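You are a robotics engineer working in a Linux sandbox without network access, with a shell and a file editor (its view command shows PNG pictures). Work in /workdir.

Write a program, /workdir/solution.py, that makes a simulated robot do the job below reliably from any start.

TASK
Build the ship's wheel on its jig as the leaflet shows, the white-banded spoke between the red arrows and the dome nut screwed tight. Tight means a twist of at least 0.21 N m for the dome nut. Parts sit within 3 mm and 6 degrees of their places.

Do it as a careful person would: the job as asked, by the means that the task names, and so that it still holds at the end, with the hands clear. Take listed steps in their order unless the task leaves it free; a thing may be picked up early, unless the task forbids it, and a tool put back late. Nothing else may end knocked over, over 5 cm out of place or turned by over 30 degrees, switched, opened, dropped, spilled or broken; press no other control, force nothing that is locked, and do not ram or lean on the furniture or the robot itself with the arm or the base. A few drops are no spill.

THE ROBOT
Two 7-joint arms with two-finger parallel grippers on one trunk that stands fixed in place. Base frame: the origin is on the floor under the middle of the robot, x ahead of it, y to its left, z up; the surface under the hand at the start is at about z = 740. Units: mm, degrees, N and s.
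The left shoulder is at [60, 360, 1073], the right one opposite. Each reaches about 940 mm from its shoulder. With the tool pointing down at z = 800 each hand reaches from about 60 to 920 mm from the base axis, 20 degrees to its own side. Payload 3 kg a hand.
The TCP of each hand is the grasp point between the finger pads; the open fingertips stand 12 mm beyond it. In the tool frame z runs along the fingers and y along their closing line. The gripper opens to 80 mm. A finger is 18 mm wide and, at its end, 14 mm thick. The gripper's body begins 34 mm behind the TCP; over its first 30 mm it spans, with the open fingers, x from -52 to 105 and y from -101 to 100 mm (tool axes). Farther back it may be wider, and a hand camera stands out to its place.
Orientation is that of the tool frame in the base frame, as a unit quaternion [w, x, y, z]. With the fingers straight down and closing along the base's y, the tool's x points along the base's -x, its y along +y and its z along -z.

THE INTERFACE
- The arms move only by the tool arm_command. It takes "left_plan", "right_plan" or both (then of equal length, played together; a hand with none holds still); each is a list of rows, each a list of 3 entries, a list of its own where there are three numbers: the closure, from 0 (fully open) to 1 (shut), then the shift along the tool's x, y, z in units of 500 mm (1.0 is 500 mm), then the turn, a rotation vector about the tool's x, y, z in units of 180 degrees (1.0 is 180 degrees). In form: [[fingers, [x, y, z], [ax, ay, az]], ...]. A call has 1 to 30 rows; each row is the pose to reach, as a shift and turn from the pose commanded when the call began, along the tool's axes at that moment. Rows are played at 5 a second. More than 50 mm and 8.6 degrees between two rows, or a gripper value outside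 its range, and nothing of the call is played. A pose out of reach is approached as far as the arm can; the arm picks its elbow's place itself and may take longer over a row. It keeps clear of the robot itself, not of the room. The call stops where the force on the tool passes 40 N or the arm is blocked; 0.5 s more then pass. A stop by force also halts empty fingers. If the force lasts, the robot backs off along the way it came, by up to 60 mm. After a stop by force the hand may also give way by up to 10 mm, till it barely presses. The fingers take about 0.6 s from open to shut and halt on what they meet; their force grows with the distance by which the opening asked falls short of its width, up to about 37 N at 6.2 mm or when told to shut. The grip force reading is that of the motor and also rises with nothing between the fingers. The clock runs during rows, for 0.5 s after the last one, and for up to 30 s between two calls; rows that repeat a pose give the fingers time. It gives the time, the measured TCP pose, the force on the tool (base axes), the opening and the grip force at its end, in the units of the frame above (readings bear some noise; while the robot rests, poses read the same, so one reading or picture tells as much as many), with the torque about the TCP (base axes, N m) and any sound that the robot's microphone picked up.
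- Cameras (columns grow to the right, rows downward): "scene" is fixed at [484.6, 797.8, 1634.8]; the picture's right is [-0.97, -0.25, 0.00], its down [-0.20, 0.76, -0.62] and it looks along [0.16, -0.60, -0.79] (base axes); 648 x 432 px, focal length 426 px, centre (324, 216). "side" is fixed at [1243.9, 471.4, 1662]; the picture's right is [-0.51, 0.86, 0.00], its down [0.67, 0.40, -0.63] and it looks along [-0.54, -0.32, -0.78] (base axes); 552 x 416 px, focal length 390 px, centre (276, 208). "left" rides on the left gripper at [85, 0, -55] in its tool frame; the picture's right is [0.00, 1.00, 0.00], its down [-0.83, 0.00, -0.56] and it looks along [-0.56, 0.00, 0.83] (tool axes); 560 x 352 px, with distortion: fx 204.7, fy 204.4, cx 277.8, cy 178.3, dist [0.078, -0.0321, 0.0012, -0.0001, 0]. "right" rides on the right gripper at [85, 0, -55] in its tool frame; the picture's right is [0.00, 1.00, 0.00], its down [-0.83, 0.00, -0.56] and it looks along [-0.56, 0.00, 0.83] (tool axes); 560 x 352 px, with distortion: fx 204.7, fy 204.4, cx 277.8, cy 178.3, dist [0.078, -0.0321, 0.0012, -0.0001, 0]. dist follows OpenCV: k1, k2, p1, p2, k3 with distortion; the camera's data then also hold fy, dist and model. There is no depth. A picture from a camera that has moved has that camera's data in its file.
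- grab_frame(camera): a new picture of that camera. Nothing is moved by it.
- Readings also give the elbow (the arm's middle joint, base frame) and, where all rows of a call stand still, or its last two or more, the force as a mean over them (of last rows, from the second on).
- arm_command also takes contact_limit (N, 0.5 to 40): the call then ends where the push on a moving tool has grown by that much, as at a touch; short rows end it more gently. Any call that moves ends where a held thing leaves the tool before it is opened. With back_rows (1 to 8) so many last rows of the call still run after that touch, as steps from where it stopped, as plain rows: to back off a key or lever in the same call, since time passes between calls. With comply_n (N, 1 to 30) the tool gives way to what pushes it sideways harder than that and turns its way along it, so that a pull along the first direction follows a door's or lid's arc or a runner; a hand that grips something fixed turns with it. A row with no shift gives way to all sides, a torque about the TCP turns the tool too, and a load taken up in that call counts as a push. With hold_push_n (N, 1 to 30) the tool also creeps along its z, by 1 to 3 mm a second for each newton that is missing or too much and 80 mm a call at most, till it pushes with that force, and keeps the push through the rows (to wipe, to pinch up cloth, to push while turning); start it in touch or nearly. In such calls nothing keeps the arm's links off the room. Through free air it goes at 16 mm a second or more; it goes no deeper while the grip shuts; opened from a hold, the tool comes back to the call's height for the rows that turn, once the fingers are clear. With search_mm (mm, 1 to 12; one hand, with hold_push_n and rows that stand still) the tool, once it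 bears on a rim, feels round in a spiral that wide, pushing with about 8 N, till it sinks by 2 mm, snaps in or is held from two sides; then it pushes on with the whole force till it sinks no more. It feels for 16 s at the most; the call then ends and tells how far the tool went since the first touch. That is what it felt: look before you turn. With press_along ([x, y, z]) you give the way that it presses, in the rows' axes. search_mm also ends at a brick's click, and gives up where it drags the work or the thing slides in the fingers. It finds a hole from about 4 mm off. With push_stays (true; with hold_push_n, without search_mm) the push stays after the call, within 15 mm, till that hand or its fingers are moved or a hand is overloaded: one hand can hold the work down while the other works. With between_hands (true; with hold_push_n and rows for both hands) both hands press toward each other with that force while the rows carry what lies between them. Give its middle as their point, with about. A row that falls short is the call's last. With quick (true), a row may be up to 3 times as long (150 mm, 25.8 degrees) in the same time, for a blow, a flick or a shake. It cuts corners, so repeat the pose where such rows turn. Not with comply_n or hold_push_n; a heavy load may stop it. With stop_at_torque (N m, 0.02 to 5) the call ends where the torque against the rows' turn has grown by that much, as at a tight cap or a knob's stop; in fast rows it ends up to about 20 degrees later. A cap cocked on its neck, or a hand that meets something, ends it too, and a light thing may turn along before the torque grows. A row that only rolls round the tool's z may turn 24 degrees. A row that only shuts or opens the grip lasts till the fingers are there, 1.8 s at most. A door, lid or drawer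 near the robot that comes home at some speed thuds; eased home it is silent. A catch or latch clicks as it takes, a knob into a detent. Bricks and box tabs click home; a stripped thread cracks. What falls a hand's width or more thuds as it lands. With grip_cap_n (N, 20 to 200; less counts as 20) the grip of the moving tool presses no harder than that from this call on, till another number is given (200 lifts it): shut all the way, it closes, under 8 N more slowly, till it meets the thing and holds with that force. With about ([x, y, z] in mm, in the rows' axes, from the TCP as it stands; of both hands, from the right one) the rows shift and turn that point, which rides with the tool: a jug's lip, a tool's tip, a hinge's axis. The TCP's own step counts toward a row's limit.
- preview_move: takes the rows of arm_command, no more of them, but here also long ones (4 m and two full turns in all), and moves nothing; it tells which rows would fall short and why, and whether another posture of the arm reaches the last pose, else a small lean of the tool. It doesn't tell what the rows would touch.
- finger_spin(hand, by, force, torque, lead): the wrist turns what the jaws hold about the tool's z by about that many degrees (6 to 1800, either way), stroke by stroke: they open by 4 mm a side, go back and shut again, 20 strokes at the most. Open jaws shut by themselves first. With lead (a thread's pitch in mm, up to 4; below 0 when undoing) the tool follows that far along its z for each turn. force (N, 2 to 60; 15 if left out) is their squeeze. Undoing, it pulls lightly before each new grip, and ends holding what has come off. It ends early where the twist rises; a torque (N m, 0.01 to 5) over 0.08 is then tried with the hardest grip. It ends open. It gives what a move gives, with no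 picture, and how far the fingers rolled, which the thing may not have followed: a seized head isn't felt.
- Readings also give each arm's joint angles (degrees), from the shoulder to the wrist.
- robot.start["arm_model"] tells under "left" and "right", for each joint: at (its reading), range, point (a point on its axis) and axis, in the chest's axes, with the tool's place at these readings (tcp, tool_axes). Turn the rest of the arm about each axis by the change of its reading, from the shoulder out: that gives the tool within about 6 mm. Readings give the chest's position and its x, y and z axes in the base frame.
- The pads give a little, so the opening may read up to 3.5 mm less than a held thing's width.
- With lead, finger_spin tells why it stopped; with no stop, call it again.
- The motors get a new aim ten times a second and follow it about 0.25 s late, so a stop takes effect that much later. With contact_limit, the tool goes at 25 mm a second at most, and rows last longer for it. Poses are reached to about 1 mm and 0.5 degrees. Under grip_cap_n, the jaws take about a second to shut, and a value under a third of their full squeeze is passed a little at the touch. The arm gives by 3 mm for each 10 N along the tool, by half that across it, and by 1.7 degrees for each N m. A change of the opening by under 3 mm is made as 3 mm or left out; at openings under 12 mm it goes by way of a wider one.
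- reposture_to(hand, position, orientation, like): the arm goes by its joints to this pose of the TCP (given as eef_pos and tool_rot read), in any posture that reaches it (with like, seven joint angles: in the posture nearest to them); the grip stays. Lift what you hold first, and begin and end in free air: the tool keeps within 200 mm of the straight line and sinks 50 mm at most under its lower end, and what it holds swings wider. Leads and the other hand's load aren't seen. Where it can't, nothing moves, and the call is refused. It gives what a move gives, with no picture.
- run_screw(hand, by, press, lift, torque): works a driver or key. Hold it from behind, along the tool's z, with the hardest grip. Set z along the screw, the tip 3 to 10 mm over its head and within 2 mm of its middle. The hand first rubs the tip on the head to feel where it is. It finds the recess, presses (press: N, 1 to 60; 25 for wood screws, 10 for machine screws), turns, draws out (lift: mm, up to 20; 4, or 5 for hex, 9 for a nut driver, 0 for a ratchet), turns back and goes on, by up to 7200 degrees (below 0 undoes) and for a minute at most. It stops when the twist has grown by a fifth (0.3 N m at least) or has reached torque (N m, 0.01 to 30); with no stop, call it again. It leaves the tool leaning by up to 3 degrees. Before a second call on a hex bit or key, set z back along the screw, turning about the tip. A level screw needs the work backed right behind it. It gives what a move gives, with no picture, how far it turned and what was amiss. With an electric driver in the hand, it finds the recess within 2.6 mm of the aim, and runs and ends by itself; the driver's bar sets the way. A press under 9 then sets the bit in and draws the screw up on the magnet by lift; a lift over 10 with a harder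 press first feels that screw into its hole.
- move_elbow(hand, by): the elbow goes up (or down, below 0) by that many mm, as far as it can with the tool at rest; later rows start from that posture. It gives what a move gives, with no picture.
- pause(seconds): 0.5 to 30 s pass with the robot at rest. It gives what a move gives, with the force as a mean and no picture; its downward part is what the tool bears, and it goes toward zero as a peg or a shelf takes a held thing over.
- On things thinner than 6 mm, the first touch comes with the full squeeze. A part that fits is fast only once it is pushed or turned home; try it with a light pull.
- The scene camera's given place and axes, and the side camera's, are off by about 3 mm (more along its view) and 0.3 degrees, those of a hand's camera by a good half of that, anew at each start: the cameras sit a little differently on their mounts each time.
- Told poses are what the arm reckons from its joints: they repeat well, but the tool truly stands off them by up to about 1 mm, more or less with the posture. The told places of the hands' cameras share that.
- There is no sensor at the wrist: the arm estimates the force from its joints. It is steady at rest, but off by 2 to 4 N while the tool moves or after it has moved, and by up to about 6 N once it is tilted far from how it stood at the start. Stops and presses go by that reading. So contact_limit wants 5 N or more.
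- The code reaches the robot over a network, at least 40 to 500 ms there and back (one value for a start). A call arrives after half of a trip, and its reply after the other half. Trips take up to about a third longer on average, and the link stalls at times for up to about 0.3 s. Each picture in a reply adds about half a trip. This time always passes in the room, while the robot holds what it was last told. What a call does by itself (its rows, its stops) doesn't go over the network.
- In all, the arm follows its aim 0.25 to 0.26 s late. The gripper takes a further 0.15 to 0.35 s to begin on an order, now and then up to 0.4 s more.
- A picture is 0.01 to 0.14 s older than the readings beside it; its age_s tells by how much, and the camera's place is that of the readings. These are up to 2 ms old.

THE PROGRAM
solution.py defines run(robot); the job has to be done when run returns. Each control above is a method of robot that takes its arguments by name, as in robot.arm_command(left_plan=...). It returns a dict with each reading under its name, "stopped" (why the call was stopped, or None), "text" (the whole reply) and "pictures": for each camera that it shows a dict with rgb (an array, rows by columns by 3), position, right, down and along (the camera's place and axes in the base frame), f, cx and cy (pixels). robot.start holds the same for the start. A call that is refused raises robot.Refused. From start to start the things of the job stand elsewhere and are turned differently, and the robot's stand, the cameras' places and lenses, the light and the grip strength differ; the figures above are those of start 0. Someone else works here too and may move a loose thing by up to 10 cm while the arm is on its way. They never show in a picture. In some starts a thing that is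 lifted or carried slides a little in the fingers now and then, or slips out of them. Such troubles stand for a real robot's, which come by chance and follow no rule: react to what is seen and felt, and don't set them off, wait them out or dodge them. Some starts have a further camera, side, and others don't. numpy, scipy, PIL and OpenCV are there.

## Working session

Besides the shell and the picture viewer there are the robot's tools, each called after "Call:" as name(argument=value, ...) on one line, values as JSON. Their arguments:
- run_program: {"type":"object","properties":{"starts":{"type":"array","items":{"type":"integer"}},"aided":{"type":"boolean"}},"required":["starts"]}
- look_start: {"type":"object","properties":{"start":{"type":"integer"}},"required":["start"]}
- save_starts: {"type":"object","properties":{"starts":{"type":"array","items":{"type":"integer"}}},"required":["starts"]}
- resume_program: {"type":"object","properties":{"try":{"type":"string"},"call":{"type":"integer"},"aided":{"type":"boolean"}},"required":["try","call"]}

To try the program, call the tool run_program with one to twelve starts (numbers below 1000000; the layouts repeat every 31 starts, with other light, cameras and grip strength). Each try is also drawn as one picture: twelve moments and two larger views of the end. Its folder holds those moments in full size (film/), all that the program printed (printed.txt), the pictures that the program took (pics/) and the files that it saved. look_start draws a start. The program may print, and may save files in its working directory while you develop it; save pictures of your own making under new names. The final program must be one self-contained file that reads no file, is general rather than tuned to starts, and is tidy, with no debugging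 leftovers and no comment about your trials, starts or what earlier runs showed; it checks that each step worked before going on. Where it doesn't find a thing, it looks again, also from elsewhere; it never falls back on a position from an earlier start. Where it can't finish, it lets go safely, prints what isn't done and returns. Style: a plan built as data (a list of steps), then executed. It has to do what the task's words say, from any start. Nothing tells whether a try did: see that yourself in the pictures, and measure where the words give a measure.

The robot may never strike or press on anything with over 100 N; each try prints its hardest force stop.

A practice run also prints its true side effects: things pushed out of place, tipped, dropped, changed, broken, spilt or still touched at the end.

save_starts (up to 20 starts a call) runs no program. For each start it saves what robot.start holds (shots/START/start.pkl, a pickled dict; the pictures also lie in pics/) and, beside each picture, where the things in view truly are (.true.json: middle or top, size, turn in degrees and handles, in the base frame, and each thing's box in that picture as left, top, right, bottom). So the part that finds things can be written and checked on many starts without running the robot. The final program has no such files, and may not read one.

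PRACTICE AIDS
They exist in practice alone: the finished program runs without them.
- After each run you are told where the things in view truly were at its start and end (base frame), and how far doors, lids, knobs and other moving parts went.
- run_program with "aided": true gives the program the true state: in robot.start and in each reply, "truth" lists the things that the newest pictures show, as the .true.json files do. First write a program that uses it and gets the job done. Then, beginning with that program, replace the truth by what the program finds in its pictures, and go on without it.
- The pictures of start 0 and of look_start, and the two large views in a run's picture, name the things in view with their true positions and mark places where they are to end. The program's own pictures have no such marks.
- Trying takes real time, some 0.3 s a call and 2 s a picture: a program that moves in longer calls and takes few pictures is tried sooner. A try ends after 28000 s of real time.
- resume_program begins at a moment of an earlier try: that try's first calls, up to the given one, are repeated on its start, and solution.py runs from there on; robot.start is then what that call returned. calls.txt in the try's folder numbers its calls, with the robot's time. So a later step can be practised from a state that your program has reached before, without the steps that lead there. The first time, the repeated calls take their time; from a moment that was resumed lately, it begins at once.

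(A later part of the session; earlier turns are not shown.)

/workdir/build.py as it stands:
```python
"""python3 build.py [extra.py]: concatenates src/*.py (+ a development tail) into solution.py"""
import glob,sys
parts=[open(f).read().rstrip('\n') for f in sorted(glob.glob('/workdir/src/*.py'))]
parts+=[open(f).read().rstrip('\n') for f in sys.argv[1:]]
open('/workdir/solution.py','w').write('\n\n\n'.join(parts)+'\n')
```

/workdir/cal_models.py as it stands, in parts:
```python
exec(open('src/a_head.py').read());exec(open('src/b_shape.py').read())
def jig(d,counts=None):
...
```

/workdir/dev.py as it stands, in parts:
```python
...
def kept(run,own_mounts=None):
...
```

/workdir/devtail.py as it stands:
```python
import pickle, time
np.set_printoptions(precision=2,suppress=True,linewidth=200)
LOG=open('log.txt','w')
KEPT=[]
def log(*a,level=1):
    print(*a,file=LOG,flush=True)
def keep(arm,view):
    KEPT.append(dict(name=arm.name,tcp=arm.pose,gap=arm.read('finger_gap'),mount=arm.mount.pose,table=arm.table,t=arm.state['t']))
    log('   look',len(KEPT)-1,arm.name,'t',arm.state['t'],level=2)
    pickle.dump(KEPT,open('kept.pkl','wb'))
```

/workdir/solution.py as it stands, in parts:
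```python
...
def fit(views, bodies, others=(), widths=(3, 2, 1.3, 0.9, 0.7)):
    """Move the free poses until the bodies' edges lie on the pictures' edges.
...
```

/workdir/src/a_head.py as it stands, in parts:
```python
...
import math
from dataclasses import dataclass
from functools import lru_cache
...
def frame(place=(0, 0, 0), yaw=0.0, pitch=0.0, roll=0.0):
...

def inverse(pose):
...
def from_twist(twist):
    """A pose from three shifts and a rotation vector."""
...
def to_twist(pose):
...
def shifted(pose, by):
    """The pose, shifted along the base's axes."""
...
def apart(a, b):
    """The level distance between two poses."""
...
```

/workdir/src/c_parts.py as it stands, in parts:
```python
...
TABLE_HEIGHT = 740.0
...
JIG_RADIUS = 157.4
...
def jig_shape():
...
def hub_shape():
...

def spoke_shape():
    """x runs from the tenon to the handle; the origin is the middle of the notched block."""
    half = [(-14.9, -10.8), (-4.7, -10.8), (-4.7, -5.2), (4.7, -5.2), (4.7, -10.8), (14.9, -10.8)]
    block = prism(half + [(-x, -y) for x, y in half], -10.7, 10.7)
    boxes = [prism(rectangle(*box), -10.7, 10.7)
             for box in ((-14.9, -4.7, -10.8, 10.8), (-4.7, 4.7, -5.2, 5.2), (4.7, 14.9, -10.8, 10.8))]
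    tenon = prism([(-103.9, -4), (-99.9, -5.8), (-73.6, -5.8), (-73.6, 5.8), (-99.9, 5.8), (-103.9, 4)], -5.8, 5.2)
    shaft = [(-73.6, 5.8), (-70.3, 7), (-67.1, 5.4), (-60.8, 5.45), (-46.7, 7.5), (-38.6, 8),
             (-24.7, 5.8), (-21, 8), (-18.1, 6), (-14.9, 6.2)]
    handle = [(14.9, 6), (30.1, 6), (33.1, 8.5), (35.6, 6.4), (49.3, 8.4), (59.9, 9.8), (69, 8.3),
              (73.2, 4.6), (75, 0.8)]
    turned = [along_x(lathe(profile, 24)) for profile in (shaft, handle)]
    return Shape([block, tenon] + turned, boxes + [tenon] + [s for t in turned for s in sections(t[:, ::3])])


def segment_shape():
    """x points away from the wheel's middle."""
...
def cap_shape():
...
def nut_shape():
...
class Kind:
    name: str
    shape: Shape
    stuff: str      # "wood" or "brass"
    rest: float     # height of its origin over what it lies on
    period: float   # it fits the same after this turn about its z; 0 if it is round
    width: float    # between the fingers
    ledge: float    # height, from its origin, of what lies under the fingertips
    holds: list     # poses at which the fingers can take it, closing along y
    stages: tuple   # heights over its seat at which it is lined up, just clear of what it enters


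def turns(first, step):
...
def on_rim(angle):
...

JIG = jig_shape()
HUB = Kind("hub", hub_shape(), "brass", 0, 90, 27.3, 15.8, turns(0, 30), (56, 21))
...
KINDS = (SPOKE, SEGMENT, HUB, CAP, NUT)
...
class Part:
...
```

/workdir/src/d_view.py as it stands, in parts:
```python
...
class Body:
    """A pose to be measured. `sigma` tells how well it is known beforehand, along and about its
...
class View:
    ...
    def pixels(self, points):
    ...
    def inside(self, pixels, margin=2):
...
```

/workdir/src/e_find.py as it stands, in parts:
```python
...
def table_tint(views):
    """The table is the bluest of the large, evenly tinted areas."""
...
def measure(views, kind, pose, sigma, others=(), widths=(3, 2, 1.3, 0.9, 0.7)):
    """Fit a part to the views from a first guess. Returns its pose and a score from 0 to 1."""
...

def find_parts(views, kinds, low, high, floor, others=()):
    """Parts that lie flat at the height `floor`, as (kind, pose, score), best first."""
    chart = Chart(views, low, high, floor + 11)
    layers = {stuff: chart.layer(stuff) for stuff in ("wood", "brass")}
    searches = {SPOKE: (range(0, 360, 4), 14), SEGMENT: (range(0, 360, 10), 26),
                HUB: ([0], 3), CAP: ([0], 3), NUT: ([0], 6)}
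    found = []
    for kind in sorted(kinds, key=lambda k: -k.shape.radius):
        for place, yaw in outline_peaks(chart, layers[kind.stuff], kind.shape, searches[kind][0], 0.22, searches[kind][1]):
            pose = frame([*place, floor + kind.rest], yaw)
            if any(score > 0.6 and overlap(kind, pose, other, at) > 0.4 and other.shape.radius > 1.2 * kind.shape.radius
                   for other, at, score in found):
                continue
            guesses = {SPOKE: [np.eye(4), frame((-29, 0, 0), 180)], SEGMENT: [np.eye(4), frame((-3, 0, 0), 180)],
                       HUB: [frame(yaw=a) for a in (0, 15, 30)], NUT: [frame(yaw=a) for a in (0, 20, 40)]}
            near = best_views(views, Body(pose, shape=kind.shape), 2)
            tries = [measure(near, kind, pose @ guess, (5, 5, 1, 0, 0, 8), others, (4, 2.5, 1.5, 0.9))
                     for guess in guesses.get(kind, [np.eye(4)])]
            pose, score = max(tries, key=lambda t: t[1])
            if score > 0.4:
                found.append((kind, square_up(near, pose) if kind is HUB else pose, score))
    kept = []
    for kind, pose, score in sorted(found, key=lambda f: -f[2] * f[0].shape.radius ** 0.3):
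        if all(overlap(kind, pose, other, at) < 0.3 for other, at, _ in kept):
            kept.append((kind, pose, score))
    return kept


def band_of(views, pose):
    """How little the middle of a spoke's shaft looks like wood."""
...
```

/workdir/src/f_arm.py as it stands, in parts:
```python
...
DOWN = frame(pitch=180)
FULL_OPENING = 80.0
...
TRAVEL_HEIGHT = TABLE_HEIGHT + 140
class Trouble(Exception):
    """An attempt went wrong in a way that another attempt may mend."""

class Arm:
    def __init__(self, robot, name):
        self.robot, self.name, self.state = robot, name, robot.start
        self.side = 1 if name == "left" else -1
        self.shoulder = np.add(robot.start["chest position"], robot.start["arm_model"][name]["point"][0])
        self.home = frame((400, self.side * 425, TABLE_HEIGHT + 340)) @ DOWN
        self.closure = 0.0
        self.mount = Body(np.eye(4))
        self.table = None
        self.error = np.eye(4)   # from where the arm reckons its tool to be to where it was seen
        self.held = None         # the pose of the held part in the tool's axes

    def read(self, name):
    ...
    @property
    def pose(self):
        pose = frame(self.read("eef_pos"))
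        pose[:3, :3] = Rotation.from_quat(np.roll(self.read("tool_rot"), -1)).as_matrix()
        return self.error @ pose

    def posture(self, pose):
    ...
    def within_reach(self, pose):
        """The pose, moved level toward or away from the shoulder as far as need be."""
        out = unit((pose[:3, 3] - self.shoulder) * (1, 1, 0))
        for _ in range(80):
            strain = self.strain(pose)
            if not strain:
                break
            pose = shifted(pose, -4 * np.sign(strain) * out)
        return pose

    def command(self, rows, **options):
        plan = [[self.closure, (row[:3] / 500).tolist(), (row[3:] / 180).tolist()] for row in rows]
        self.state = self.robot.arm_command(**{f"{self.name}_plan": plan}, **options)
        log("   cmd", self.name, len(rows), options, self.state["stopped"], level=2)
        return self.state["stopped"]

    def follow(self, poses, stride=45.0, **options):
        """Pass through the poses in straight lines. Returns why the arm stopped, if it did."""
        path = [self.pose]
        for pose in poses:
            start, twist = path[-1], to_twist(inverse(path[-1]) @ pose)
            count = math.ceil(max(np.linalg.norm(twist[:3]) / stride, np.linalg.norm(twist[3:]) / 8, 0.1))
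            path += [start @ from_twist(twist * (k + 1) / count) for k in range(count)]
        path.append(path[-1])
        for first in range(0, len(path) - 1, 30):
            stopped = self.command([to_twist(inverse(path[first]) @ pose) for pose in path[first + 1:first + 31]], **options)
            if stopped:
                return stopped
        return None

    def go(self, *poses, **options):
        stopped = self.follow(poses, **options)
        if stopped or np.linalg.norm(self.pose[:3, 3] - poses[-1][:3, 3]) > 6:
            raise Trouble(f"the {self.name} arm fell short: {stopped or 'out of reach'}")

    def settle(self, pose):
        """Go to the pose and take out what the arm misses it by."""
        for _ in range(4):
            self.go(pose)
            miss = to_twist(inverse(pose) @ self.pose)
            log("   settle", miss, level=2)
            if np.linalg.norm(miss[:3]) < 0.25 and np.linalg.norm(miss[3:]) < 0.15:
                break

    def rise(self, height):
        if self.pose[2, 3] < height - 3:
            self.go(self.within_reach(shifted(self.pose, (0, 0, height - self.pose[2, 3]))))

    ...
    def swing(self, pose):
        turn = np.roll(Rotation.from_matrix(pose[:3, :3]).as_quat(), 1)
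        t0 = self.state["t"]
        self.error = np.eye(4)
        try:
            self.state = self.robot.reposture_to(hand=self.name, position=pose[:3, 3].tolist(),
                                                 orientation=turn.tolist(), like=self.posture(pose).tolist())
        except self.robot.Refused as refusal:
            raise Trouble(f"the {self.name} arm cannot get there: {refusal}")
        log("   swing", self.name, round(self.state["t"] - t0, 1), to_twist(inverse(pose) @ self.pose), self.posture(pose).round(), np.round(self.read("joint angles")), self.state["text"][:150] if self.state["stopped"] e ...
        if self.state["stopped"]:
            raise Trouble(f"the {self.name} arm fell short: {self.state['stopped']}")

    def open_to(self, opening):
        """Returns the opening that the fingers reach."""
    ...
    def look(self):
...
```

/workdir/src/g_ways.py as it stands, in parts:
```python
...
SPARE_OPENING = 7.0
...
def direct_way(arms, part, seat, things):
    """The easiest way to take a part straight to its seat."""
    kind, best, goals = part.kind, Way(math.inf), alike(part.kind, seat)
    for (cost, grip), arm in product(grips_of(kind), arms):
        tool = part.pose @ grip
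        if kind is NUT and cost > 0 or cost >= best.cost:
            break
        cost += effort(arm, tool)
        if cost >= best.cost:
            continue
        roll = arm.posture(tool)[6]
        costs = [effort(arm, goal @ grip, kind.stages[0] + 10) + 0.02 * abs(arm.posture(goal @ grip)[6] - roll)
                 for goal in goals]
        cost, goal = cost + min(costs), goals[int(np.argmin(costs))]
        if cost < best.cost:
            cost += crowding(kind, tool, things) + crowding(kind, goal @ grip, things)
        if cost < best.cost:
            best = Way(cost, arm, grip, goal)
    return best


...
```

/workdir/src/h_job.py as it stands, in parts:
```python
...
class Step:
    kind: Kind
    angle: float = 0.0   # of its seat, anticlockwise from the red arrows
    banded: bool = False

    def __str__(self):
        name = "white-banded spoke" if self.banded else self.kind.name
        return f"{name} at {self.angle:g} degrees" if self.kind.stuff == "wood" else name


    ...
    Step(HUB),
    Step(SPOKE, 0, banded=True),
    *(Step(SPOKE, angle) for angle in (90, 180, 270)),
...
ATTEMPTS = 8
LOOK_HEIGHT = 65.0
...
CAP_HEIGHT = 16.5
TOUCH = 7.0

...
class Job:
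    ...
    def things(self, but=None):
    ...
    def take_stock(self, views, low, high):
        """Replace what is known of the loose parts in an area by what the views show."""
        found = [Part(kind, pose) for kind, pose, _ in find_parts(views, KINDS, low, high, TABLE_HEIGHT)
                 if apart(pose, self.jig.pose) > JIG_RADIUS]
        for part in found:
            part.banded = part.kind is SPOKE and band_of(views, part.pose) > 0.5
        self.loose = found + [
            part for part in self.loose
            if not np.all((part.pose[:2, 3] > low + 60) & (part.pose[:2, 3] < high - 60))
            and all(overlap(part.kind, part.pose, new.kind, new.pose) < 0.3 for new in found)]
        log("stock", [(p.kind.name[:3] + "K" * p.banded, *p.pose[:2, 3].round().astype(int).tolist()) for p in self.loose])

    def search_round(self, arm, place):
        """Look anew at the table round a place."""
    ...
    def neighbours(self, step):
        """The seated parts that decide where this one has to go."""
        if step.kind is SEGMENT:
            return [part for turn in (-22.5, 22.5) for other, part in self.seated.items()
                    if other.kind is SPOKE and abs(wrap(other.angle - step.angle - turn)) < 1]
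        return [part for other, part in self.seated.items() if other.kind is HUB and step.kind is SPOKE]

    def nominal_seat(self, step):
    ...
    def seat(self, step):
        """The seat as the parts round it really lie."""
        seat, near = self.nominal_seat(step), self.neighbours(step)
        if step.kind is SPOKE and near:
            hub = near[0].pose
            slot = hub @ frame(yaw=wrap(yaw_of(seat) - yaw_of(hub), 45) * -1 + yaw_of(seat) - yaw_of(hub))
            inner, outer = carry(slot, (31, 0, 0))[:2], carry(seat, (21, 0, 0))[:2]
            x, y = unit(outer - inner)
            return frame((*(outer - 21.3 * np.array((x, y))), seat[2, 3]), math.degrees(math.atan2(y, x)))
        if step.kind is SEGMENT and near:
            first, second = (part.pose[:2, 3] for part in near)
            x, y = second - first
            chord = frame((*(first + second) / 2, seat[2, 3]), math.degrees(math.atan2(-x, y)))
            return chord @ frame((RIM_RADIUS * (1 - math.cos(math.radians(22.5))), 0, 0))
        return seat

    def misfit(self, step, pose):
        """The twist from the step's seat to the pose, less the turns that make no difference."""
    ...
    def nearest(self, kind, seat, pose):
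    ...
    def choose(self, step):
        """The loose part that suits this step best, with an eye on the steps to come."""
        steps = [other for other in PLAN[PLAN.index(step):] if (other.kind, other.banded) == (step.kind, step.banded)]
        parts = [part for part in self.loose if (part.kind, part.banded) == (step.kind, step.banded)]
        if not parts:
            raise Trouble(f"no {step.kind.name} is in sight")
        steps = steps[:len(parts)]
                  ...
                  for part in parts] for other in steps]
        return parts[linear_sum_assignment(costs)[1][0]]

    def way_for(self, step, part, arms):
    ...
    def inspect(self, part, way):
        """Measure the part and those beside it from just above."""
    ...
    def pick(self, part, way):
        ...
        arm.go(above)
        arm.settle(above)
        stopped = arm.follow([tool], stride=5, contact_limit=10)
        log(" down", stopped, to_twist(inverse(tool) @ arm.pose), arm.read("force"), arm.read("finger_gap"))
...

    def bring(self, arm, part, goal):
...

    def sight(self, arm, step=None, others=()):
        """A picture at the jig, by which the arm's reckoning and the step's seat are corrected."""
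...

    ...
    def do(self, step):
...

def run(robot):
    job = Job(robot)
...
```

View /workdir/v/a.png

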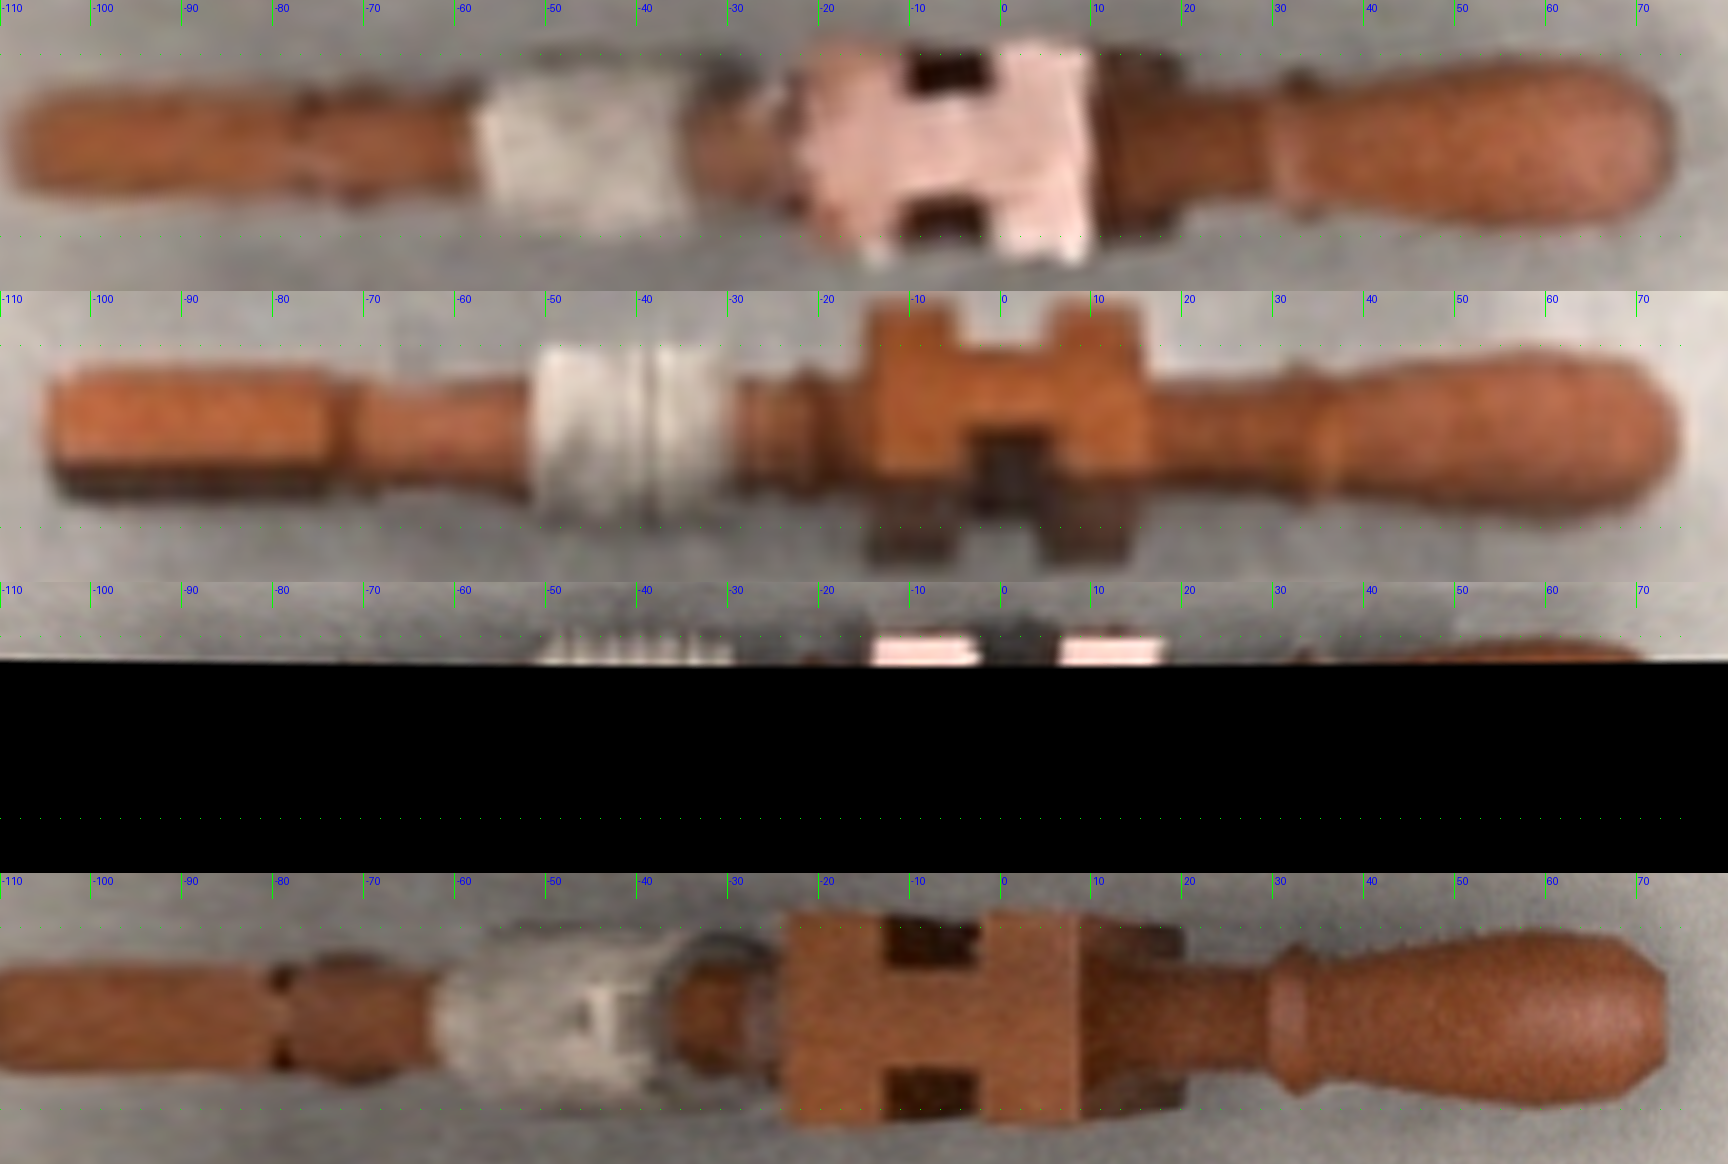

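```bash
cd /workdir && python3 - <<'E'
import re
def sub(f,a,b,n=1):
    s=open(f).read(); assert a in s,(f,a); open(f,'w').write(s.replace(a,b) if n==0 else s.replace(a,b,n))
f='src/c_parts.py'
sub(f,'def spoke_shape():','def spoke_shape(banded):')
sub(f,'''    handle = [(14.9, 6)''','''    if banded:
        shaft[4:6] = (-52, 6.7), (-51.9, 9.8), (-30.6, 9.8), (-30.5, 6.7)
    handle = [(14.9, 6)''')
sub(f,'''    stages: tuple   # heights over its seat at which it is lined up, just clear of what it enters
''','''    stages: tuple   # heights over its seat at which it is lined up, just clear of what it enters
    nudges: tuple   # (x, y, turn) by which the aim is varied where it does not go in at once
''')
s=open(f).read()
a=s.index('JIG = jig_shape()');b=s.index('BORE =')
s=s[:a]+'''ROUND_NUDGES = ((0, 0, 0), (0.8, 0, 0), (-0.8, 0, 0), (0, 0.8, 0), (0, -0.8, 0))
SPOKE_NUDGES = tuple((-0.3, -0.37 * turn, turn) for turn in (0, 0.6, -0.6, 1.2, -1.2))
SEGMENT_NUDGES = ROUND_NUDGES + ((0, 0, 1.2), (0, 0, -1.2))

JIG = jig_shape()
HUB = Kind("hub", hub_shape(), "brass", 0, 90, 27.3, 15.8, turns(0, 30), (56, 21), ROUND_NUDGES)
SPOKE = Kind("spoke", spoke_shape(False), "wood", 11, 360, 21.6, -11, turns(0, 180), (15,), SPOKE_NUDGES)
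KING = replace(SPOKE, name="white-banded spoke", shape=spoke_shape(True))
SEGMENT = Kind("segment", segment_shape(), "wood", 10, 360, 25.7, -10,
               [inverse(on_rim(0)) @ on_rim(angle) @ turn for angle in (0, 6, -6) for turn in turns(90, 180)],
               (25,), SEGMENT_NUDGES)
CAP = Kind("cap", cap_shape(), "brass", 0, 0, 36.8, 5, turns(0, 30), (40,), ROUND_NUDGES)
NUT = Kind("nut", nut_shape(), "brass", 0, 60, 27.7, 0, turns(30, 60), (5,), ROUND_NUDGES)
SPOKES = (SPOKE, KING)
'''+s[b:]
s=s.replace("    banded: bool = False\n","")
open(f,'w').write(s)
sub('src/a_head.py','import dataclass','import dataclass, replace')

f='src/e_find.py'
sub(f,'def find_parts(views, kinds, low, high, floor, others=()):','def find_parts(views, low, high, floor, others=()):')
sub(f,'sorted(kinds, key','sorted(searches, key')
sub(f,'''            kept.append((kind, pose, score))
''','''            kept.append((KING if kind is SPOKE and band_of(views, pose) > 0.5 else kind, pose, score))
''')

f='src/f_arm.py'
sub(f,'''        self.held = None ''','''        self.aim = self.told     # the pose last commanded, from which rows are counted
        self.held = None ''')
sub(f,'''    def pose(self):
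        pose = frame''','''    def told(self):
        pose = frame''')
sub(f,'''        return self.error @ pose
''','''        return pose

    @property
    def pose(self):
        return self.error @ self.told
''')
s=open(f).read()
a=s.index('    def follow(');b=s.index('    def rise(')
s=s[:a]+'''    def follow(self, poses, stride=45.0, **options):
        """Pass through the poses in straight lines. Returns why the arm stopped, if it did."""
        path = [self.aim]
        for pose in poses:
            start, twist = path[-1], to_twist(inverse(self.error @ path[-1]) @ pose)
            count = math.ceil(max(np.linalg.norm(twist[:3]) / stride, np.linalg.norm(twist[3:]) / 8, 0.1))
            path += [start @ from_twist(twist * (k + 1) / count) for k in range(count)]
        path.append(path[-1])
        for first in range(1, len(path), 30):
            rows = path[first:first + 30]
            stopped = self.command([to_twist(inverse(self.aim) @ pose) for pose in rows], **options)
            if stopped:
                self.aim = nearest_along([self.aim] + rows, self.told)
                return stopped
            self.aim = rows[-1]
        return None

    def go(self, *poses, **options):
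        """Follow poses through free air."""
        stopped = self.follow(poses, **options)
        lag = to_twist(inverse(self.aim) @ self.told)
        if np.linalg.norm(lag[:3]) > 1.3 or np.linalg.norm(lag[3:]) > 0.7:
            log("   lag", lag)
            self.aim = self.told
            stopped = stopped or self.follow(poses[-1:], **options)
        if stopped or np.linalg.norm(self.pose[:3, 3] - poses[-1][:3, 3]) > 6:
            raise Trouble(f"the {self.name} arm fell short: {stopped or 'out of reach'}")

'''+s[b:]
s=s.replace('''        log("   swing"''','''        self.aim = self.told if self.state["stopped"] else pose
        log("   swing"''')
s=s.replace('''class Arm:''','''def nearest_along(path, pose):
    """The pose on the straight lines through the path that is nearest to the given one."""
    between = [a @ from_twist(share * to_twist(inverse(a) @ b))
               for a, b in zip(path, path[1:]) for share in np.linspace(0, 1, 11)]
    return min(between, key=lambda other: np.linalg.norm(to_twist(inverse(other) @ pose)))


class Arm:''')
open(f,'w').write(s)

f='src/g_ways.py'
sub(f,'''        cost, goal = cost + min(costs)''','''        cost += 6 * (kind in SPOKES and grip[0, 0] > 0)   # the camera sees the tenon only from its own side
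        cost, goal = cost + min(costs)''')
sub(f,'''        if kind is NUT and cost > 0 or cost >= best.cost:''','''        if kind is NUT and cost > 0 or cost >= best.cost:''')

f='src/h_job.py'
s=open(f).read()
s=s.replace("    banded: bool = False\n","").replace('''        name = "white-banded spoke" if self.banded else self.kind.name
        return f"{name} at''','''        return f"{self.kind.name} at''').replace('''"wood" else name''','''"wood" else self.kind.name''').replace("Step(SPOKE, 0, banded=True)","Step(KING, 0)")
s=s.replace("find_parts(views, KINDS, low","find_parts(views, low").replace('''        for part in found:
            part.banded = part.kind is SPOKE and band_of(views, part.pose) > 0.5
''','').replace(' + "K" * p.banded','')
s=s.replace("other.kind is SPOKE and abs","other.kind in SPOKES and abs").replace("step.kind is SPOKE]","step.kind in SPOKES]").replace("step.kind is SPOKE and near","step.kind in SPOKES and near")
s=s.replace("(other.kind, other.banded) == (step.kind, step.banded)","other.kind is step.kind").replace("(part.kind, part.banded) == (step.kind, step.banded)","part.kind is step.kind")
s=s.replace("TOUCH = 7.0","TOUCH = 6.0")
s=s.replace("        arm.settle(above)\n","")
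a=s.index('    def sight(');b=s.index('    def do(')
s=s[:a]+'''    def sight(self, arm, others=()):
        """A picture at the jig, by which the arm's reckoning is corrected."""
        view = arm.look()
        view.told.sigma[:] = (0.7, 0.7, 0.7, 0.1, 0.1, 0.1)
        share = fit([view], [self.jig], [*self.seated.values(), *others], widths=(2, 1.3, 0.9, 0.7))[0]
        view.told.sigma[:] = 0
        arm.error = view.told.pose @ inverse(view.told.prior)
        log("  sight", round(share, 2), view.told.twist)
        return view

    def refresh(self, view, part, others=()):
        """Measure a seated part again."""
        play = (0.15, 0.15, 0, 0, 0, 0.7) if part.kind is HUB else (0.5, 0.5, 0, 0, 0, 0.4)
        pose, score = measure([view], part.kind, part.pose, play, [*self.things(part), *others], (1.3, 0.9, 0.7))
        log("   refresh", part.kind.name, to_twist(inverse(part.pose) @ pose)[[0, 1, 5]], round(score, 2))
        if score > 0.6:
            part.pose = pose

    def measure_held(self, arm, part, near=()):
        guess = Part(part.kind, arm.pose @ arm.held)
        view = self.sight(arm, [guess])
        pose, score = measure([view], part.kind, arm.pose @ arm.held, (2, 2, 2, 3, 3, 3), self.things(),
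                              (4, 3, 2, 1.3, 0.9, 0.7))
        log("  held", to_twist(inverse(arm.pose @ arm.held) @ pose), round(score, 2), "in tool", to_twist(DOWN @ inverse(arm.pose) @ pose))
        if score < 0.5:
            raise Trouble(f"the {part.kind.name} cannot be made out in the fingers")
        arm.held = inverse(arm.pose) @ pose
        for other in near:
            if apart(other.pose, view.pose) < 70:
                self.refresh(view, other, [Part(part.kind, pose)])

    def lower(self, arm, pose):
        """Lower the held part to the pose. Returns how far above it the part was stopped."""
        stopped = arm.follow([pose @ inverse(arm.held)], stride=1.3, contact_limit=TOUCH)
        log("  lower", "STOP" if stopped else "", to_twist(inverse(pose) @ arm.pose @ arm.held), arm.read("force"), arm.read("wrist_torque"))
        return (arm.pose @ arm.held - pose)[2, 3]

    def enter(self, step, part, arm, high, low):
        """Line the held part up over its seat at the height `high` and lower it to `low`."""
        kind = part.kind
        for x, y, turn in kind.nudges[:1] + kind.nudges:
            self.measure_held(arm, part, self.neighbours(step))
            goal = self.nearest(kind, self.seat(step), arm.pose @ arm.held) @ frame((x, y, 0), turn)
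            arm.go(shifted(goal, (0, 0, high)) @ inverse(arm.held))
            if self.lower(arm, shifted(goal, (0, 0, low))) < 3 or kind is NUT:
                return
            log("  BLOCKED")
            arm.go(shifted(arm.pose, (0, 0, (goal - arm.pose @ arm.held)[2, 3] + high + 2)))
        raise Trouble(f"the {kind.name} does not go in")

    def insert(self, step, part, way):
        arm, kind = way.arm, part.kind
        self.bring(arm, part, shifted(way.goal, (0, 0, kind.stages[0] + 4)))
        ends = [height + 3 for height in kind.stages[1:]] + [-8 if kind is NUT else -0.5]
        for high, low in zip(kind.stages, ends):
            self.enter(step, part, arm, high, low)
        self.measure_held(arm, part)
        log("  bottom", self.misfit(step, arm.pose @ arm.held))

    def release(self, arm, part):
        part.pose = arm.pose @ arm.held
        arm.open_to(part.kind.width + SPARE_OPENING)
        arm.held = None
        arm.go(arm.within_reach(shifted(arm.pose, (0, 0, LOOK_HEIGHT))))

    def confirm(self, step, part, arm):
        near = self.neighbours(step)
        middle = np.mean([thing.pose[:2, 3] for thing in (part, *near)], axis=0)
        arm.closure = 0.0
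        arm.go(arm.within_reach(shifted(arm.pose, (*middle - part.pose[:2, 3], 0))))
        view = self.sight(arm, [part])
        part.pose, score = measure([view], part.kind, part.pose, (1.5, 1.5, 2, 2, 2, 2), self.things())
        for other in near:
            self.refresh(view, other, [part])
        log(" confirm", self.misfit(step, part.pose), round(score, 2), "nominal", to_twist(inverse(self.nearest(part.kind, self.nominal_seat(step), part.pose)) @ part.pose))
        self.seated[step] = part

'''+s[b:]
open(f,'w').write(s)
E
python3 build.py devtail.py && python3 -c "
import ast;ast.parse(open('solution.py').read())" && sed -n '/def nominal_seat/,/def misfit/p' src/h_job.py
```

```text
    def nominal_seat(self, step):
        if step.kind.stuff == "wood":
            return self.jig.pose @ on_rim(step.angle) @ frame((0, 0, step.kind.rest))
        return self.jig.pose @ frame((0, 0, {HUB: 0, CAP: CAP_HEIGHT, NUT: STUD_HEIGHT}[step.kind]))

    def seat(self, step):
        """The seat as the parts round it really lie."""
        seat, near = self.nominal_seat(step), self.neighbours(step)
        if step.kind in SPOKES and near:
            hub = near[0].pose
            slot = hub @ frame(yaw=wrap(yaw_of(seat) - yaw_of(hub), 45) * -1 + yaw_of(seat) - yaw_of(hub))
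            inner, outer = carry(slot, (31, 0, 0))[:2], carry(seat, (21, 0, 0))[:2]
            x, y = unit(outer - inner)
            return frame((*(outer - 21.3 * np.array((x, y))), seat[2, 3]), math.degrees(math.atan2(y, x)))
        if step.kind is SEGMENT and near:
            first, second = (part.pose[:2, 3] for part in near)
            x, y = second - first
            chord = frame((*(first + second) / 2, seat[2, 3]), math.degrees(math.atan2(-x, y)))
            return chord @ frame((RIM_RADIUS * (1 - math.cos(math.radians(22.5))), 0, 0))
        return seat

    def misfit(self, step, pose):
```

Call:
run_program(starts=[2])

```text
start 2: the program ran to its end; ended at 175 s after 97 calls; force stops 0; side effects: none; picture: runs/014_start2/film.png
truly, at the start (base frame, mm): wheel hub middle [757.0, -158.0, 758.0], turned 10.0 degrees; wheel spoke middle [681.0, 399.0, 751.0], turned 85.0 degrees; rim segment middle [459.0, -160.0, 750.0], turned -9.0 degrees; wheel spoke middle [543.0, 386.0, 751.0], turned -90.0 degrees; rim segment middle [441.0, -267.0, 750.0], turned -11.0 degrees; king spoke middle [587.0, 396.0, 751.0], turned 90.0 degrees; rim segment middle [529.0, -159.0, 750.0], turned 2.0 degrees; wheel spoke middle [857.0, 340.0, 751.0], turned 125.0 degrees; rim segment middle [504.0, -316.0, 750.0], turned 11.0 degrees; wheel spoke middle [446.0, 287.0, 751.0], turned -84.0 degrees; rim segment middle [588.0, -171.0, 750.0], turned -2.0 degrees; wheel spoke middle [634.0, 386.0, 751.0], turned -90.0 degrees; rim segment middle [589.0, -343.0, 750.0], turned 5.0 degrees; wheel spoke middle [741.0, 377.0, 751.0], turned -88.0 degrees; rim segment middle [656.0, -204.0, 750.0], turned 20.0 degrees; wheel spoke middle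 [498.0, 414.0, 751.0], turned 90.0 degrees
truly, at the end (base frame, mm): wheel hub middle [635.0, 70.0, 770.0], turned 0.0 degrees; wheel spoke middle [681.0, 399.0, 751.0], turned 85.0 degrees; rim segment middle [459.0, -160.0, 750.0], turned -9.0 degrees; wheel spoke middle [543.0, 386.0, 751.0], turned -90.0 degrees; rim segment middle [441.0, -267.0, 750.0], turned -11.0 degrees; king spoke middle [738.0, 70.0, 763.0], turned 0.0 degrees; rim segment middle [529.0, -159.0, 750.0], turned 2.0 degrees; wheel spoke middle [857.0, 340.0, 751.0], turned 125.0 degrees; rim segment middle [504.0, -316.0, 750.0], turned 11.0 degrees; wheel spoke middle [446.0, 287.0, 751.0], turned -84.0 degrees; rim segment middle [588.0, -171.0, 750.0], turned -2.0 degrees; wheel spoke middle [600.0, 385.0, 751.0], turned -87.0 degrees; rim segment middle [589.0, -343.0, 750.0], turned 5.0 degrees; wheel spoke middle [741.0, 377.0, 751.0], turned -88.0 degrees; rim segment middle [656.0, -204.0, 750.0], turned 20.0 degrees; wheel spoke middle [635.0, 173.0, 763.0], turned 90.0 degrees
the left arm fell short: stopped in row 4 (left hand): the held thing left the tool; the commanded pose is now the measured one
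```

```bash
cd /workdir && cat > L <<'E'
#!/bin/bash
# L run [from-pattern]
sed -n "/${2:-^stock}/,\$p" runs/$1*/log.txt | grep -v -E '^ *(cmd|swing|look)' | cut -c1-${3:-190}
E
chmod +x L; ./L 014; tail -5 runs/014*/log.txt
```

```text
stock [('spo', 634, 370), ('spo', 543, 370), ('whi', 587, 412), ('spo', 447, 271), ('spo', 742, 362), ('spo', 497, 430), ('spo', 848, 353), ('spo', 682, 414), ('seg', 531, -159), ('seg', 591
STEP hub
 way right 1 final [ 757.88 -158.14] tilt 0 [ 16.  55.   0.  79.   0.  46. -54.] [ 37.  52.   0.  83.   0.  45. -23.]
 inspect [-0.23  1.04  0.04  0.    0.    0.04] 0.88
 way right 1 final [ 757.47 -157.16] tilt 0 [ 16.  55.   0.  79.   0.  46. -54.] [ 37.  52.   0.  83.   0.  45. -23.]
 down None [-0.29 -0.03 -0.1  -0.09 -0.07  0.11] [0.8, 0.1, 0.3] 34.3
 gap 27.1 28.9 [-1.0, -0.1, 1.9]
 path 11 847
 brought [ 35.  46.   3.  84.  -3.  50. -22.] 27.1
  sight 0.9 [ 0.26  0.2  -0.08  0.11 -0.03 -0.01]
  held [-0.03 -0.74 -0.32 -0.73  0.61 -0.26] 0.88 in tool [ -0.66  -0.34 -31.12  -0.35   0.93 -60.26]
  lower  [ 0.44 -0.12 -0.61 -0.18 -0.05 -0.14] [-0.8, -1.7, -6.2] [0.14, -0.13, -0.05]
  sight 0.9 [ 0.26  0.36 -0.17  0.17 -0.06 -0.02]
  held [-0.24  0.13  0.19  0.39 -0.19  0.17] 0.87 in tool [ -0.66  -0.07 -30.94  -0.09   0.56 -60.09]
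  lower  [ 0.06 -0.3   1.35 -0.19  0.11  0.19] [0.2, 0.4, -2.3] [-0.09, 0.2, 0.04]
  sight 0.88 [ 0.25  0.21  0.2   0.15 -0.06 -0.01]
  held [ 0.16  0.07 -0.1  -0.27  0.21 -0.28] 0.85 in tool [ -0.52  -0.17 -31.03  -0.23   0.9  -60.37]
  bottom [ 0.3  -0.07  0.39 -0.45  0.32 -0.1 ]
  sight 0.9 [ 0.31  0.24  0.13  0.09 -0.07 -0.  ]
 confirm [-0.1  -0.39  0.7   0.16 -0.02  0.1 ] 0.89 nominal [-0.1  -0.39  0.7   0.16 -0.02  0.1 ]
STEP white-banded spoke at 0 degrees
 way left 3 final [586.85 411.51] tilt 0 [ -6.  32.   0. 129.   0.  19.  85.] [23. 61.  0. 69.  0. 50. 23.]
 inspect [ 0.54 -0.36 -0.72  0.    0.   -0.01] 0.89
 way left 3 final [587.2  412.05] tilt 0 [ -6.  32.   0. 129.   0.  19.  85.] [23. 61.  0. 69.  0. 50. 23.]
 down None [ 0.25  0.1   0.41 -0.    0.32  0.05] [-2.1, -0.6, 1.3] 29.0
 gap 21.8 29.3 [-2.0, -0.7, 1.3]
 path 15 831
   lag [ 0.6   0.75  0.9  -0.   -0.11 -0.  ]
 brought [ 11.  60.  17.  70. -19.  53.  31.] 21.8
  sight 0.87 [ 0.2   0.75  0.68 -0.02 -0.19  0.27]
  held [-0.64 -0.18  1.42  0.04  0.35  0.11] 0.77 in tool [-0.64 -0.18 -2.58  0.04  0.35  0.11]
   refresh hub [-0.13 -0.36  0.11] 0.82
   lag [-1.3  -0.77 -0.8  -0.03  0.1  -0.2 ]
  lower  [-0.11 -0.26  0.81  0.04  0.33 -0.38] [-2.0, -2.7, 1.6] [0.27, -0.08, 0.03]
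  sight 0.89 [ 0.04  0.51  0.44  0.03 -0.14  0.24]
  held [-0.09  0.04  0.19  0.26 -0.03  0.03] 0.75 in tool [-0.73 -0.14 -2.39  0.3   0.32  0.13]
  bottom [-0.89 -0.26  0.49  0.32  0.35 -0.29]
  sight 0.89 [ 0.67  0.47  0.45  0.08 -0.26  0.3 ]
   refresh hub [0.02 0.24 0.05] 0.89
 confirm [-0.01 -0.13 -0.21 -0.21 -0.12 -0.21] 0.86 nominal [-0.31 -0.2  -0.21 -0.21 -0.12 -0.01]
STEP spoke at 90 degrees
 way left 6 final [496.96 429.82] tilt 0 [ -9.  25.   0. 145.   0.  10.  81.] [ 17.  38.   0. 114.   0.  28. 106.]
   lag [ 1.24  0.23  0.51  0.   -0.11  0.  ]
 inspect [ 0.42 -0.6   0.55  0.    0.    0.03] 0.94
 way left 6 final [497.55 430.24] tilt 0 [ -9.  25.   0. 145.   0.  10.  81.] [ 17.  38.   0. 114.   0.  28. 106.]
 down None [ 0.04  0.05 -0.23 -0.    0.16  0.08] [-0.9, -1.8, 0.3] 29.0
 gap 21.8 29.1 [-0.8, -1.8, 0.3]
 path 12 811
 brought [ 14.  35.   3. 115.  -3.  30. 108.] 21.8
  sight 0.88 [-0.25  0.53  0.81  0.   -0.17  0.29]
  held [-0.69 -0.24  0.21  0.09  0.16  0.05] 0.86 in tool [-0.69 -0.24 -3.79  0.09  0.16  0.05]
   refresh hub [ 0.4  -0.03  0.82] 0.75
  lower  [ 0.18 -0.23  0.93 -0.05  0.    0.05] [-3.4, 0.7, 2.3] [-0.01, -0.48, -0.03]
  sight 0.89 [-0.3   0.49  0.56  0.01 -0.13  0.29]
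  held [-0.19 -0.1  -0.01 -0.22  0.37  0.07] 0.85 in tool [-0.87 -0.34 -3.81 -0.13  0.54  0.12]
  bottom [-0.49 -0.31  0.59 -0.24  0.38  0.15]
  sight 0.9 [ 0.21  0.8   0.27  0.08 -0.23  0.34]
   refresh hub [-0.26  0.28 -0.87] 0.86
 confirm [ 0.58 -0.09 -0.13 -0.47 -0.45 -0.22] 0.88 nominal [ 0.28 -0.06 -0.13 -0.47 -0.45 -0.32]
STEP spoke at 180 degrees
 way left 3 final [634.19 369.72] tilt 0 [ -1.  36.   0. 119.   0.  24. -91.] [  32.   31.    0.  127.    0.   22. -148.]
 inspect [ 0.37 -0.44 -0.07  0.    0.    0.12] 0.92
 way left 3 final [633.75 369.35] tilt 0 [ -1.  36.   0. 120.   0.  24. -91.] [  32.   31.    0.  127.    0.   22. -148.]
 down None [ 0.25 -0.05 -0.28 -0.    0.16 -0.04] [-3.1, -1.4, 1.9] 29.0
 gap 21.8 29.0 [-2.9, -1.3, 1.9]
 path 15 811
GIVE UP the left arm fell short: stopped in row 4 (left hand): the held thing left the tool; the commanded pose is now the measured one
   cmd left 3 {} None
 gap 21.8 29.0 [-2.9, -1.3, 1.9]
 path 15 811
   cmd left 17 {} stopped in row 4 (left hand): the held thing left the tool; the commanded pose is now the measured one
GIVE UP the left arm fell short: stopped in row 4 (left hand): the held thing left the tool; the commanded pose is now the measured one
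```

```bash
cd /workdir && grep ^stock runs/014*/log.txt; cat > d4.py <<'E'
from dev import *
K=kept('014_start2')
V=[K[i] for i in range(16)]
for v in V:
    if v.k['table'] is None: v.table=table_tint([u for u in V if u.k['name']==v.k['name']])
    v.mount=Body([k for k in (K[i].k for i in range(len(K))) if k['name']==v.k['name']][-1]['mount'])
F=find_parts(V,np.array((365,-570.)),np.array((975,610.)),740)
print([(k.name,p[:2,3].round(),round(s,2)) for k,p,s in F if k.stuff=='brass'])
ims=[]
for v in V:
    px=v.pixels(np.array([[955,25,750.]]))[0]
    if v.inside(px):
        im=Image.fromarray(v.rgb.astype(np.uint8));d=ImageDraw.Draw(im);d.ellipse([*(px-9),*(px+9)],outline=(0,255,0));ims.append(im)
print(len(ims))
W=Image.new('RGB',(1120,704))
for k,im in enumerate(ims[:4]): W.paste(im,(560*(k%2),352*(k//2)))
W.save('v/a.png')
E
python3 d4.py
```

```text
stock [('spo', 634, 370), ('spo', 543, 370), ('whi', 587, 412), ('spo', 447, 271), ('spo', 742, 362), ('spo', 497, 430), ('spo', 848, 353), ('spo', 682, 414), ('seg', 531, -159), ('seg', 591, -171), ('seg', 443, -267), ('seg', 591, -343), ('seg', 658, -203), ('hub', 758, -158), ('seg', 506, -315), ('seg', 783, -414), ('cap', 830, -292), ('seg', 462, -160), ('nut', 444, 19), ('nut', 955, 25)]
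[('hub', array([ 758., -158.]), np.float64(0.86)), ('cap', array([ 830., -292.]), np.float64(0.83)), ('nut', array([444.,  19.]), np.float64(0.86)), ('nut', array([955.,  25.]), np.float64(0.51))]
12
```

View /workdir/v/a.png

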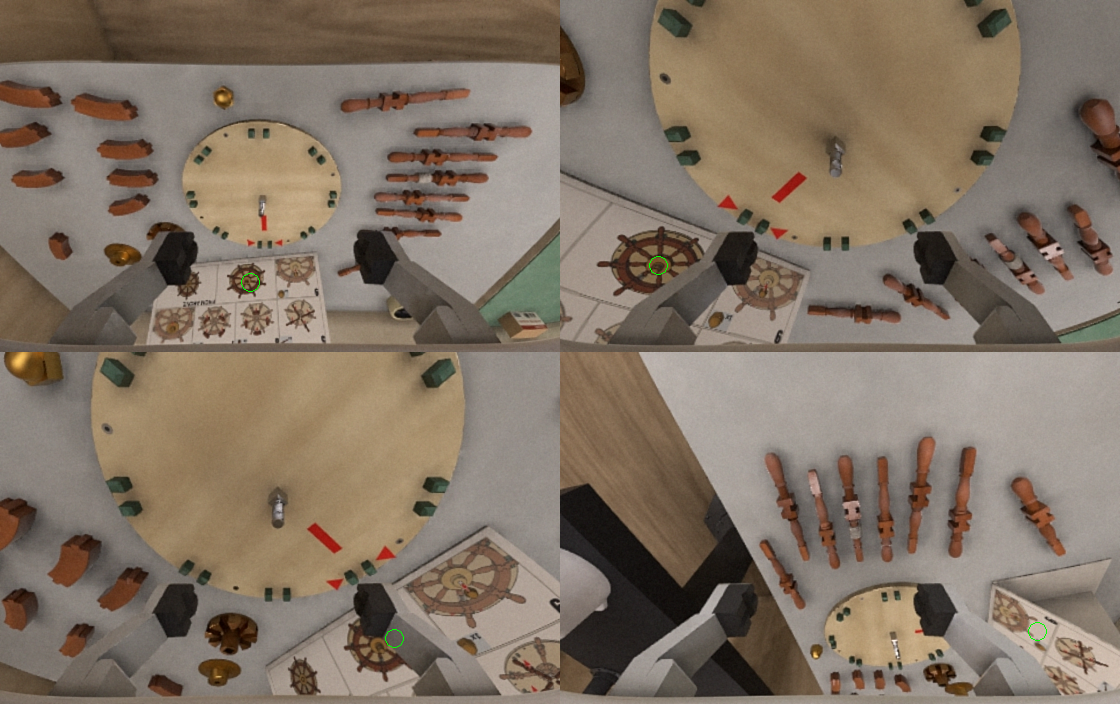

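```bash
cd /workdir && python3 - <<'E'
def sub(f,a,b,n=1):
    s=open(f).read(); assert a in s,(f,a); open(f,'w').write(s.replace(a,b) if n==0 else s.replace(a,b,n))
f='src/f_arm.py'
sub(f,"> 1.3 or np.linalg.norm(lag[3:]) > 0.7","> 2.2 or np.linalg.norm(lag[3:]) > 1")
sub(f,'''                self.aim = nearest_along([self.aim] + rows, self.told)
''','''                self.aim = nearest_along([self.aim] + rows, self.told) if "row's line" in stopped else self.told
''')
f='src/h_job.py'
sub(f,'''        found = [Part(kind, pose) for kind, pose, _ in find_parts(views, low, high, TABLE_HEIGHT)
                 if apart(pose, self.jig.pose) > JIG_RADIUS]
''','''        found = [Part(kind, pose) for kind, pose, score in find_parts(views, low, high, TABLE_HEIGHT)
                 if apart(pose, self.jig.pose) > JIG_RADIUS and score > 0.58]
''')
sub(f,'''        log("  lower", "STOP"''','''        if arm.read("finger_gap") < 15:
            raise Trouble("slipped")
        log("  lower", "STOP"''')
s=open(f).read()
a=s.index('    def do(');b=s.index('def run(')
s=s[:a]+'''    def attempt(self, step):
        part = self.choose(step)
        way = self.way_for(step, part, self.arms)
        self.inspect(part, way)
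        way = self.way_for(step, part, [way.arm])
        self.pick(part, way)
        if not way.final:
            self.bring(way.arm, part, shifted(way.goal, (0, 0, 12)))
            self.measure_held(way.arm, part)
            self.lower(way.arm, way.goal)
            self.release(way.arm, part)
            self.loose.append(part)
            return
        self.insert(step, part, way)
        if step.kind is NUT:
            arm = way.arm
            for k in range(8):
                arm.state = self.robot.finger_spin(hand=arm.name, by=360, force=20, torque=0.3, lead=1.5)
                log("spin", arm.state["stopped"], [l for l in arm.state["text"].split("\\n") if not l.startswith(("left_", "right_", "chest"))], arm.pose[:3, 3], arm.read("finger_gap"), arm.read("joint angles"), arm.read("force"))
                arm.aim = arm.told
                arm.look()
        self.release(way.arm, part)
        self.confirm(step, part, way.arm)

    def recover(self):
        for arm in self.arms:
            if arm.held is not None:
                if arm.read("finger_gap") > 15:
                    raise Trouble("still holding")
                place = (arm.pose @ arm.held)[:2, 3]
                log("DROPPED", to_twist(arm.pose @ arm.held))
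                arm.held = None
                arm.rise(TRAVEL_HEIGHT)
                arm.open_to(FULL_OPENING)
                self.search_round(arm, place)
            elif arm.pose[2, 3] < TRAVEL_HEIGHT - 60:
                arm.open_to(45)
                arm.rise(TRAVEL_HEIGHT)
                arm.open_to(FULL_OPENING)

    def do(self, step):
        for _ in range(ATTEMPTS):
            log("STEP", step)
            try:
                self.attempt(step)
            except Trouble as trouble:
                log("TROUBLE", trouble)
                self.recover()
            if step in self.seated:
                return
        raise Trouble("too many attempts")


'''+s[b:]
open(f,'w').write(s)
E
python3 build.py devtail.py
```

```text
(no output)
```

Call:
run_program(starts=[2])

```text
start 2: the program ran to its end; ended at 444 s after 252 calls; force stops 0; side effects: none; picture: runs/015_start2/film.png
truly, at the start (base frame, mm): wheel hub middle [757.0, -158.0, 758.0], turned 10.0 degrees; wheel spoke middle [681.0, 399.0, 751.0], turned 85.0 degrees; rim segment middle [459.0, -160.0, 750.0], turned -9.0 degrees; wheel spoke middle [543.0, 386.0, 751.0], turned -90.0 degrees; rim segment middle [441.0, -267.0, 750.0], turned -11.0 degrees; king spoke middle [587.0, 396.0, 751.0], turned 90.0 degrees; rim segment middle [529.0, -159.0, 750.0], turned 2.0 degrees; wheel spoke middle [857.0, 340.0, 751.0], turned 125.0 degrees; rim segment middle [504.0, -316.0, 750.0], turned 11.0 degrees; wheel spoke middle [446.0, 287.0, 751.0], turned -84.0 degrees; rim segment middle [588.0, -171.0, 750.0], turned -2.0 degrees; wheel spoke middle [634.0, 386.0, 751.0], turned -90.0 degrees; rim segment middle [589.0, -343.0, 750.0], turned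 5.0 degrees; wheel spoke middle [741.0, 377.0, 751.0], turned -88.0 degrees; rim segment middle [656.0, -204.0, 750.0], turned 20.0 degrees; wheel spoke middle [498.0, 414.0, 751.0], turned 90.0 degrees
truly, at the end (base frame, mm): wheel hub middle [635.0, 70.0, 770.0], turned 0.0 degrees; wheel spoke middle [708.0, 144.0, 763.0], turned 45.0 degrees; rim segment middle [743.0, 116.0, 762.0], turned 22.0 degrees; wheel spoke middle [532.0, 70.0, 763.0], turned 179.0 degrees; rim segment middle [441.0, -267.0, 750.0], turned -11.0 degrees; king spoke middle [738.0, 70.0, 763.0], turned 0.0 degrees; rim segment middle [529.0, -159.0, 750.0], turned 2.0 degrees; wheel spoke middle [562.0, 143.0, 763.0], turned 135.0 degrees; rim segment middle [591.0, 178.0, 762.0], turned 113.0 degrees; wheel spoke middle [635.0, -33.0, 763.0], turned -90.0 degrees; rim segment middle [588.0, -171.0, 750.0], turned -2.0 degrees; wheel spoke middle [562.0, -4.0, 763.0], turned -135.0 degrees; rim segment middle [609.0, -295.0, 750.0], turned 13.0 degrees; wheel spoke middle [709.0, -3.0, 763.0], turned -45.0 degrees; rim segment middle [527.0, 24.0, 762.0], turned -157.0 degrees; wheel spoke middle [635.0, 173.0, 763.0], turned 90.0 degrees
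too many attempts
```

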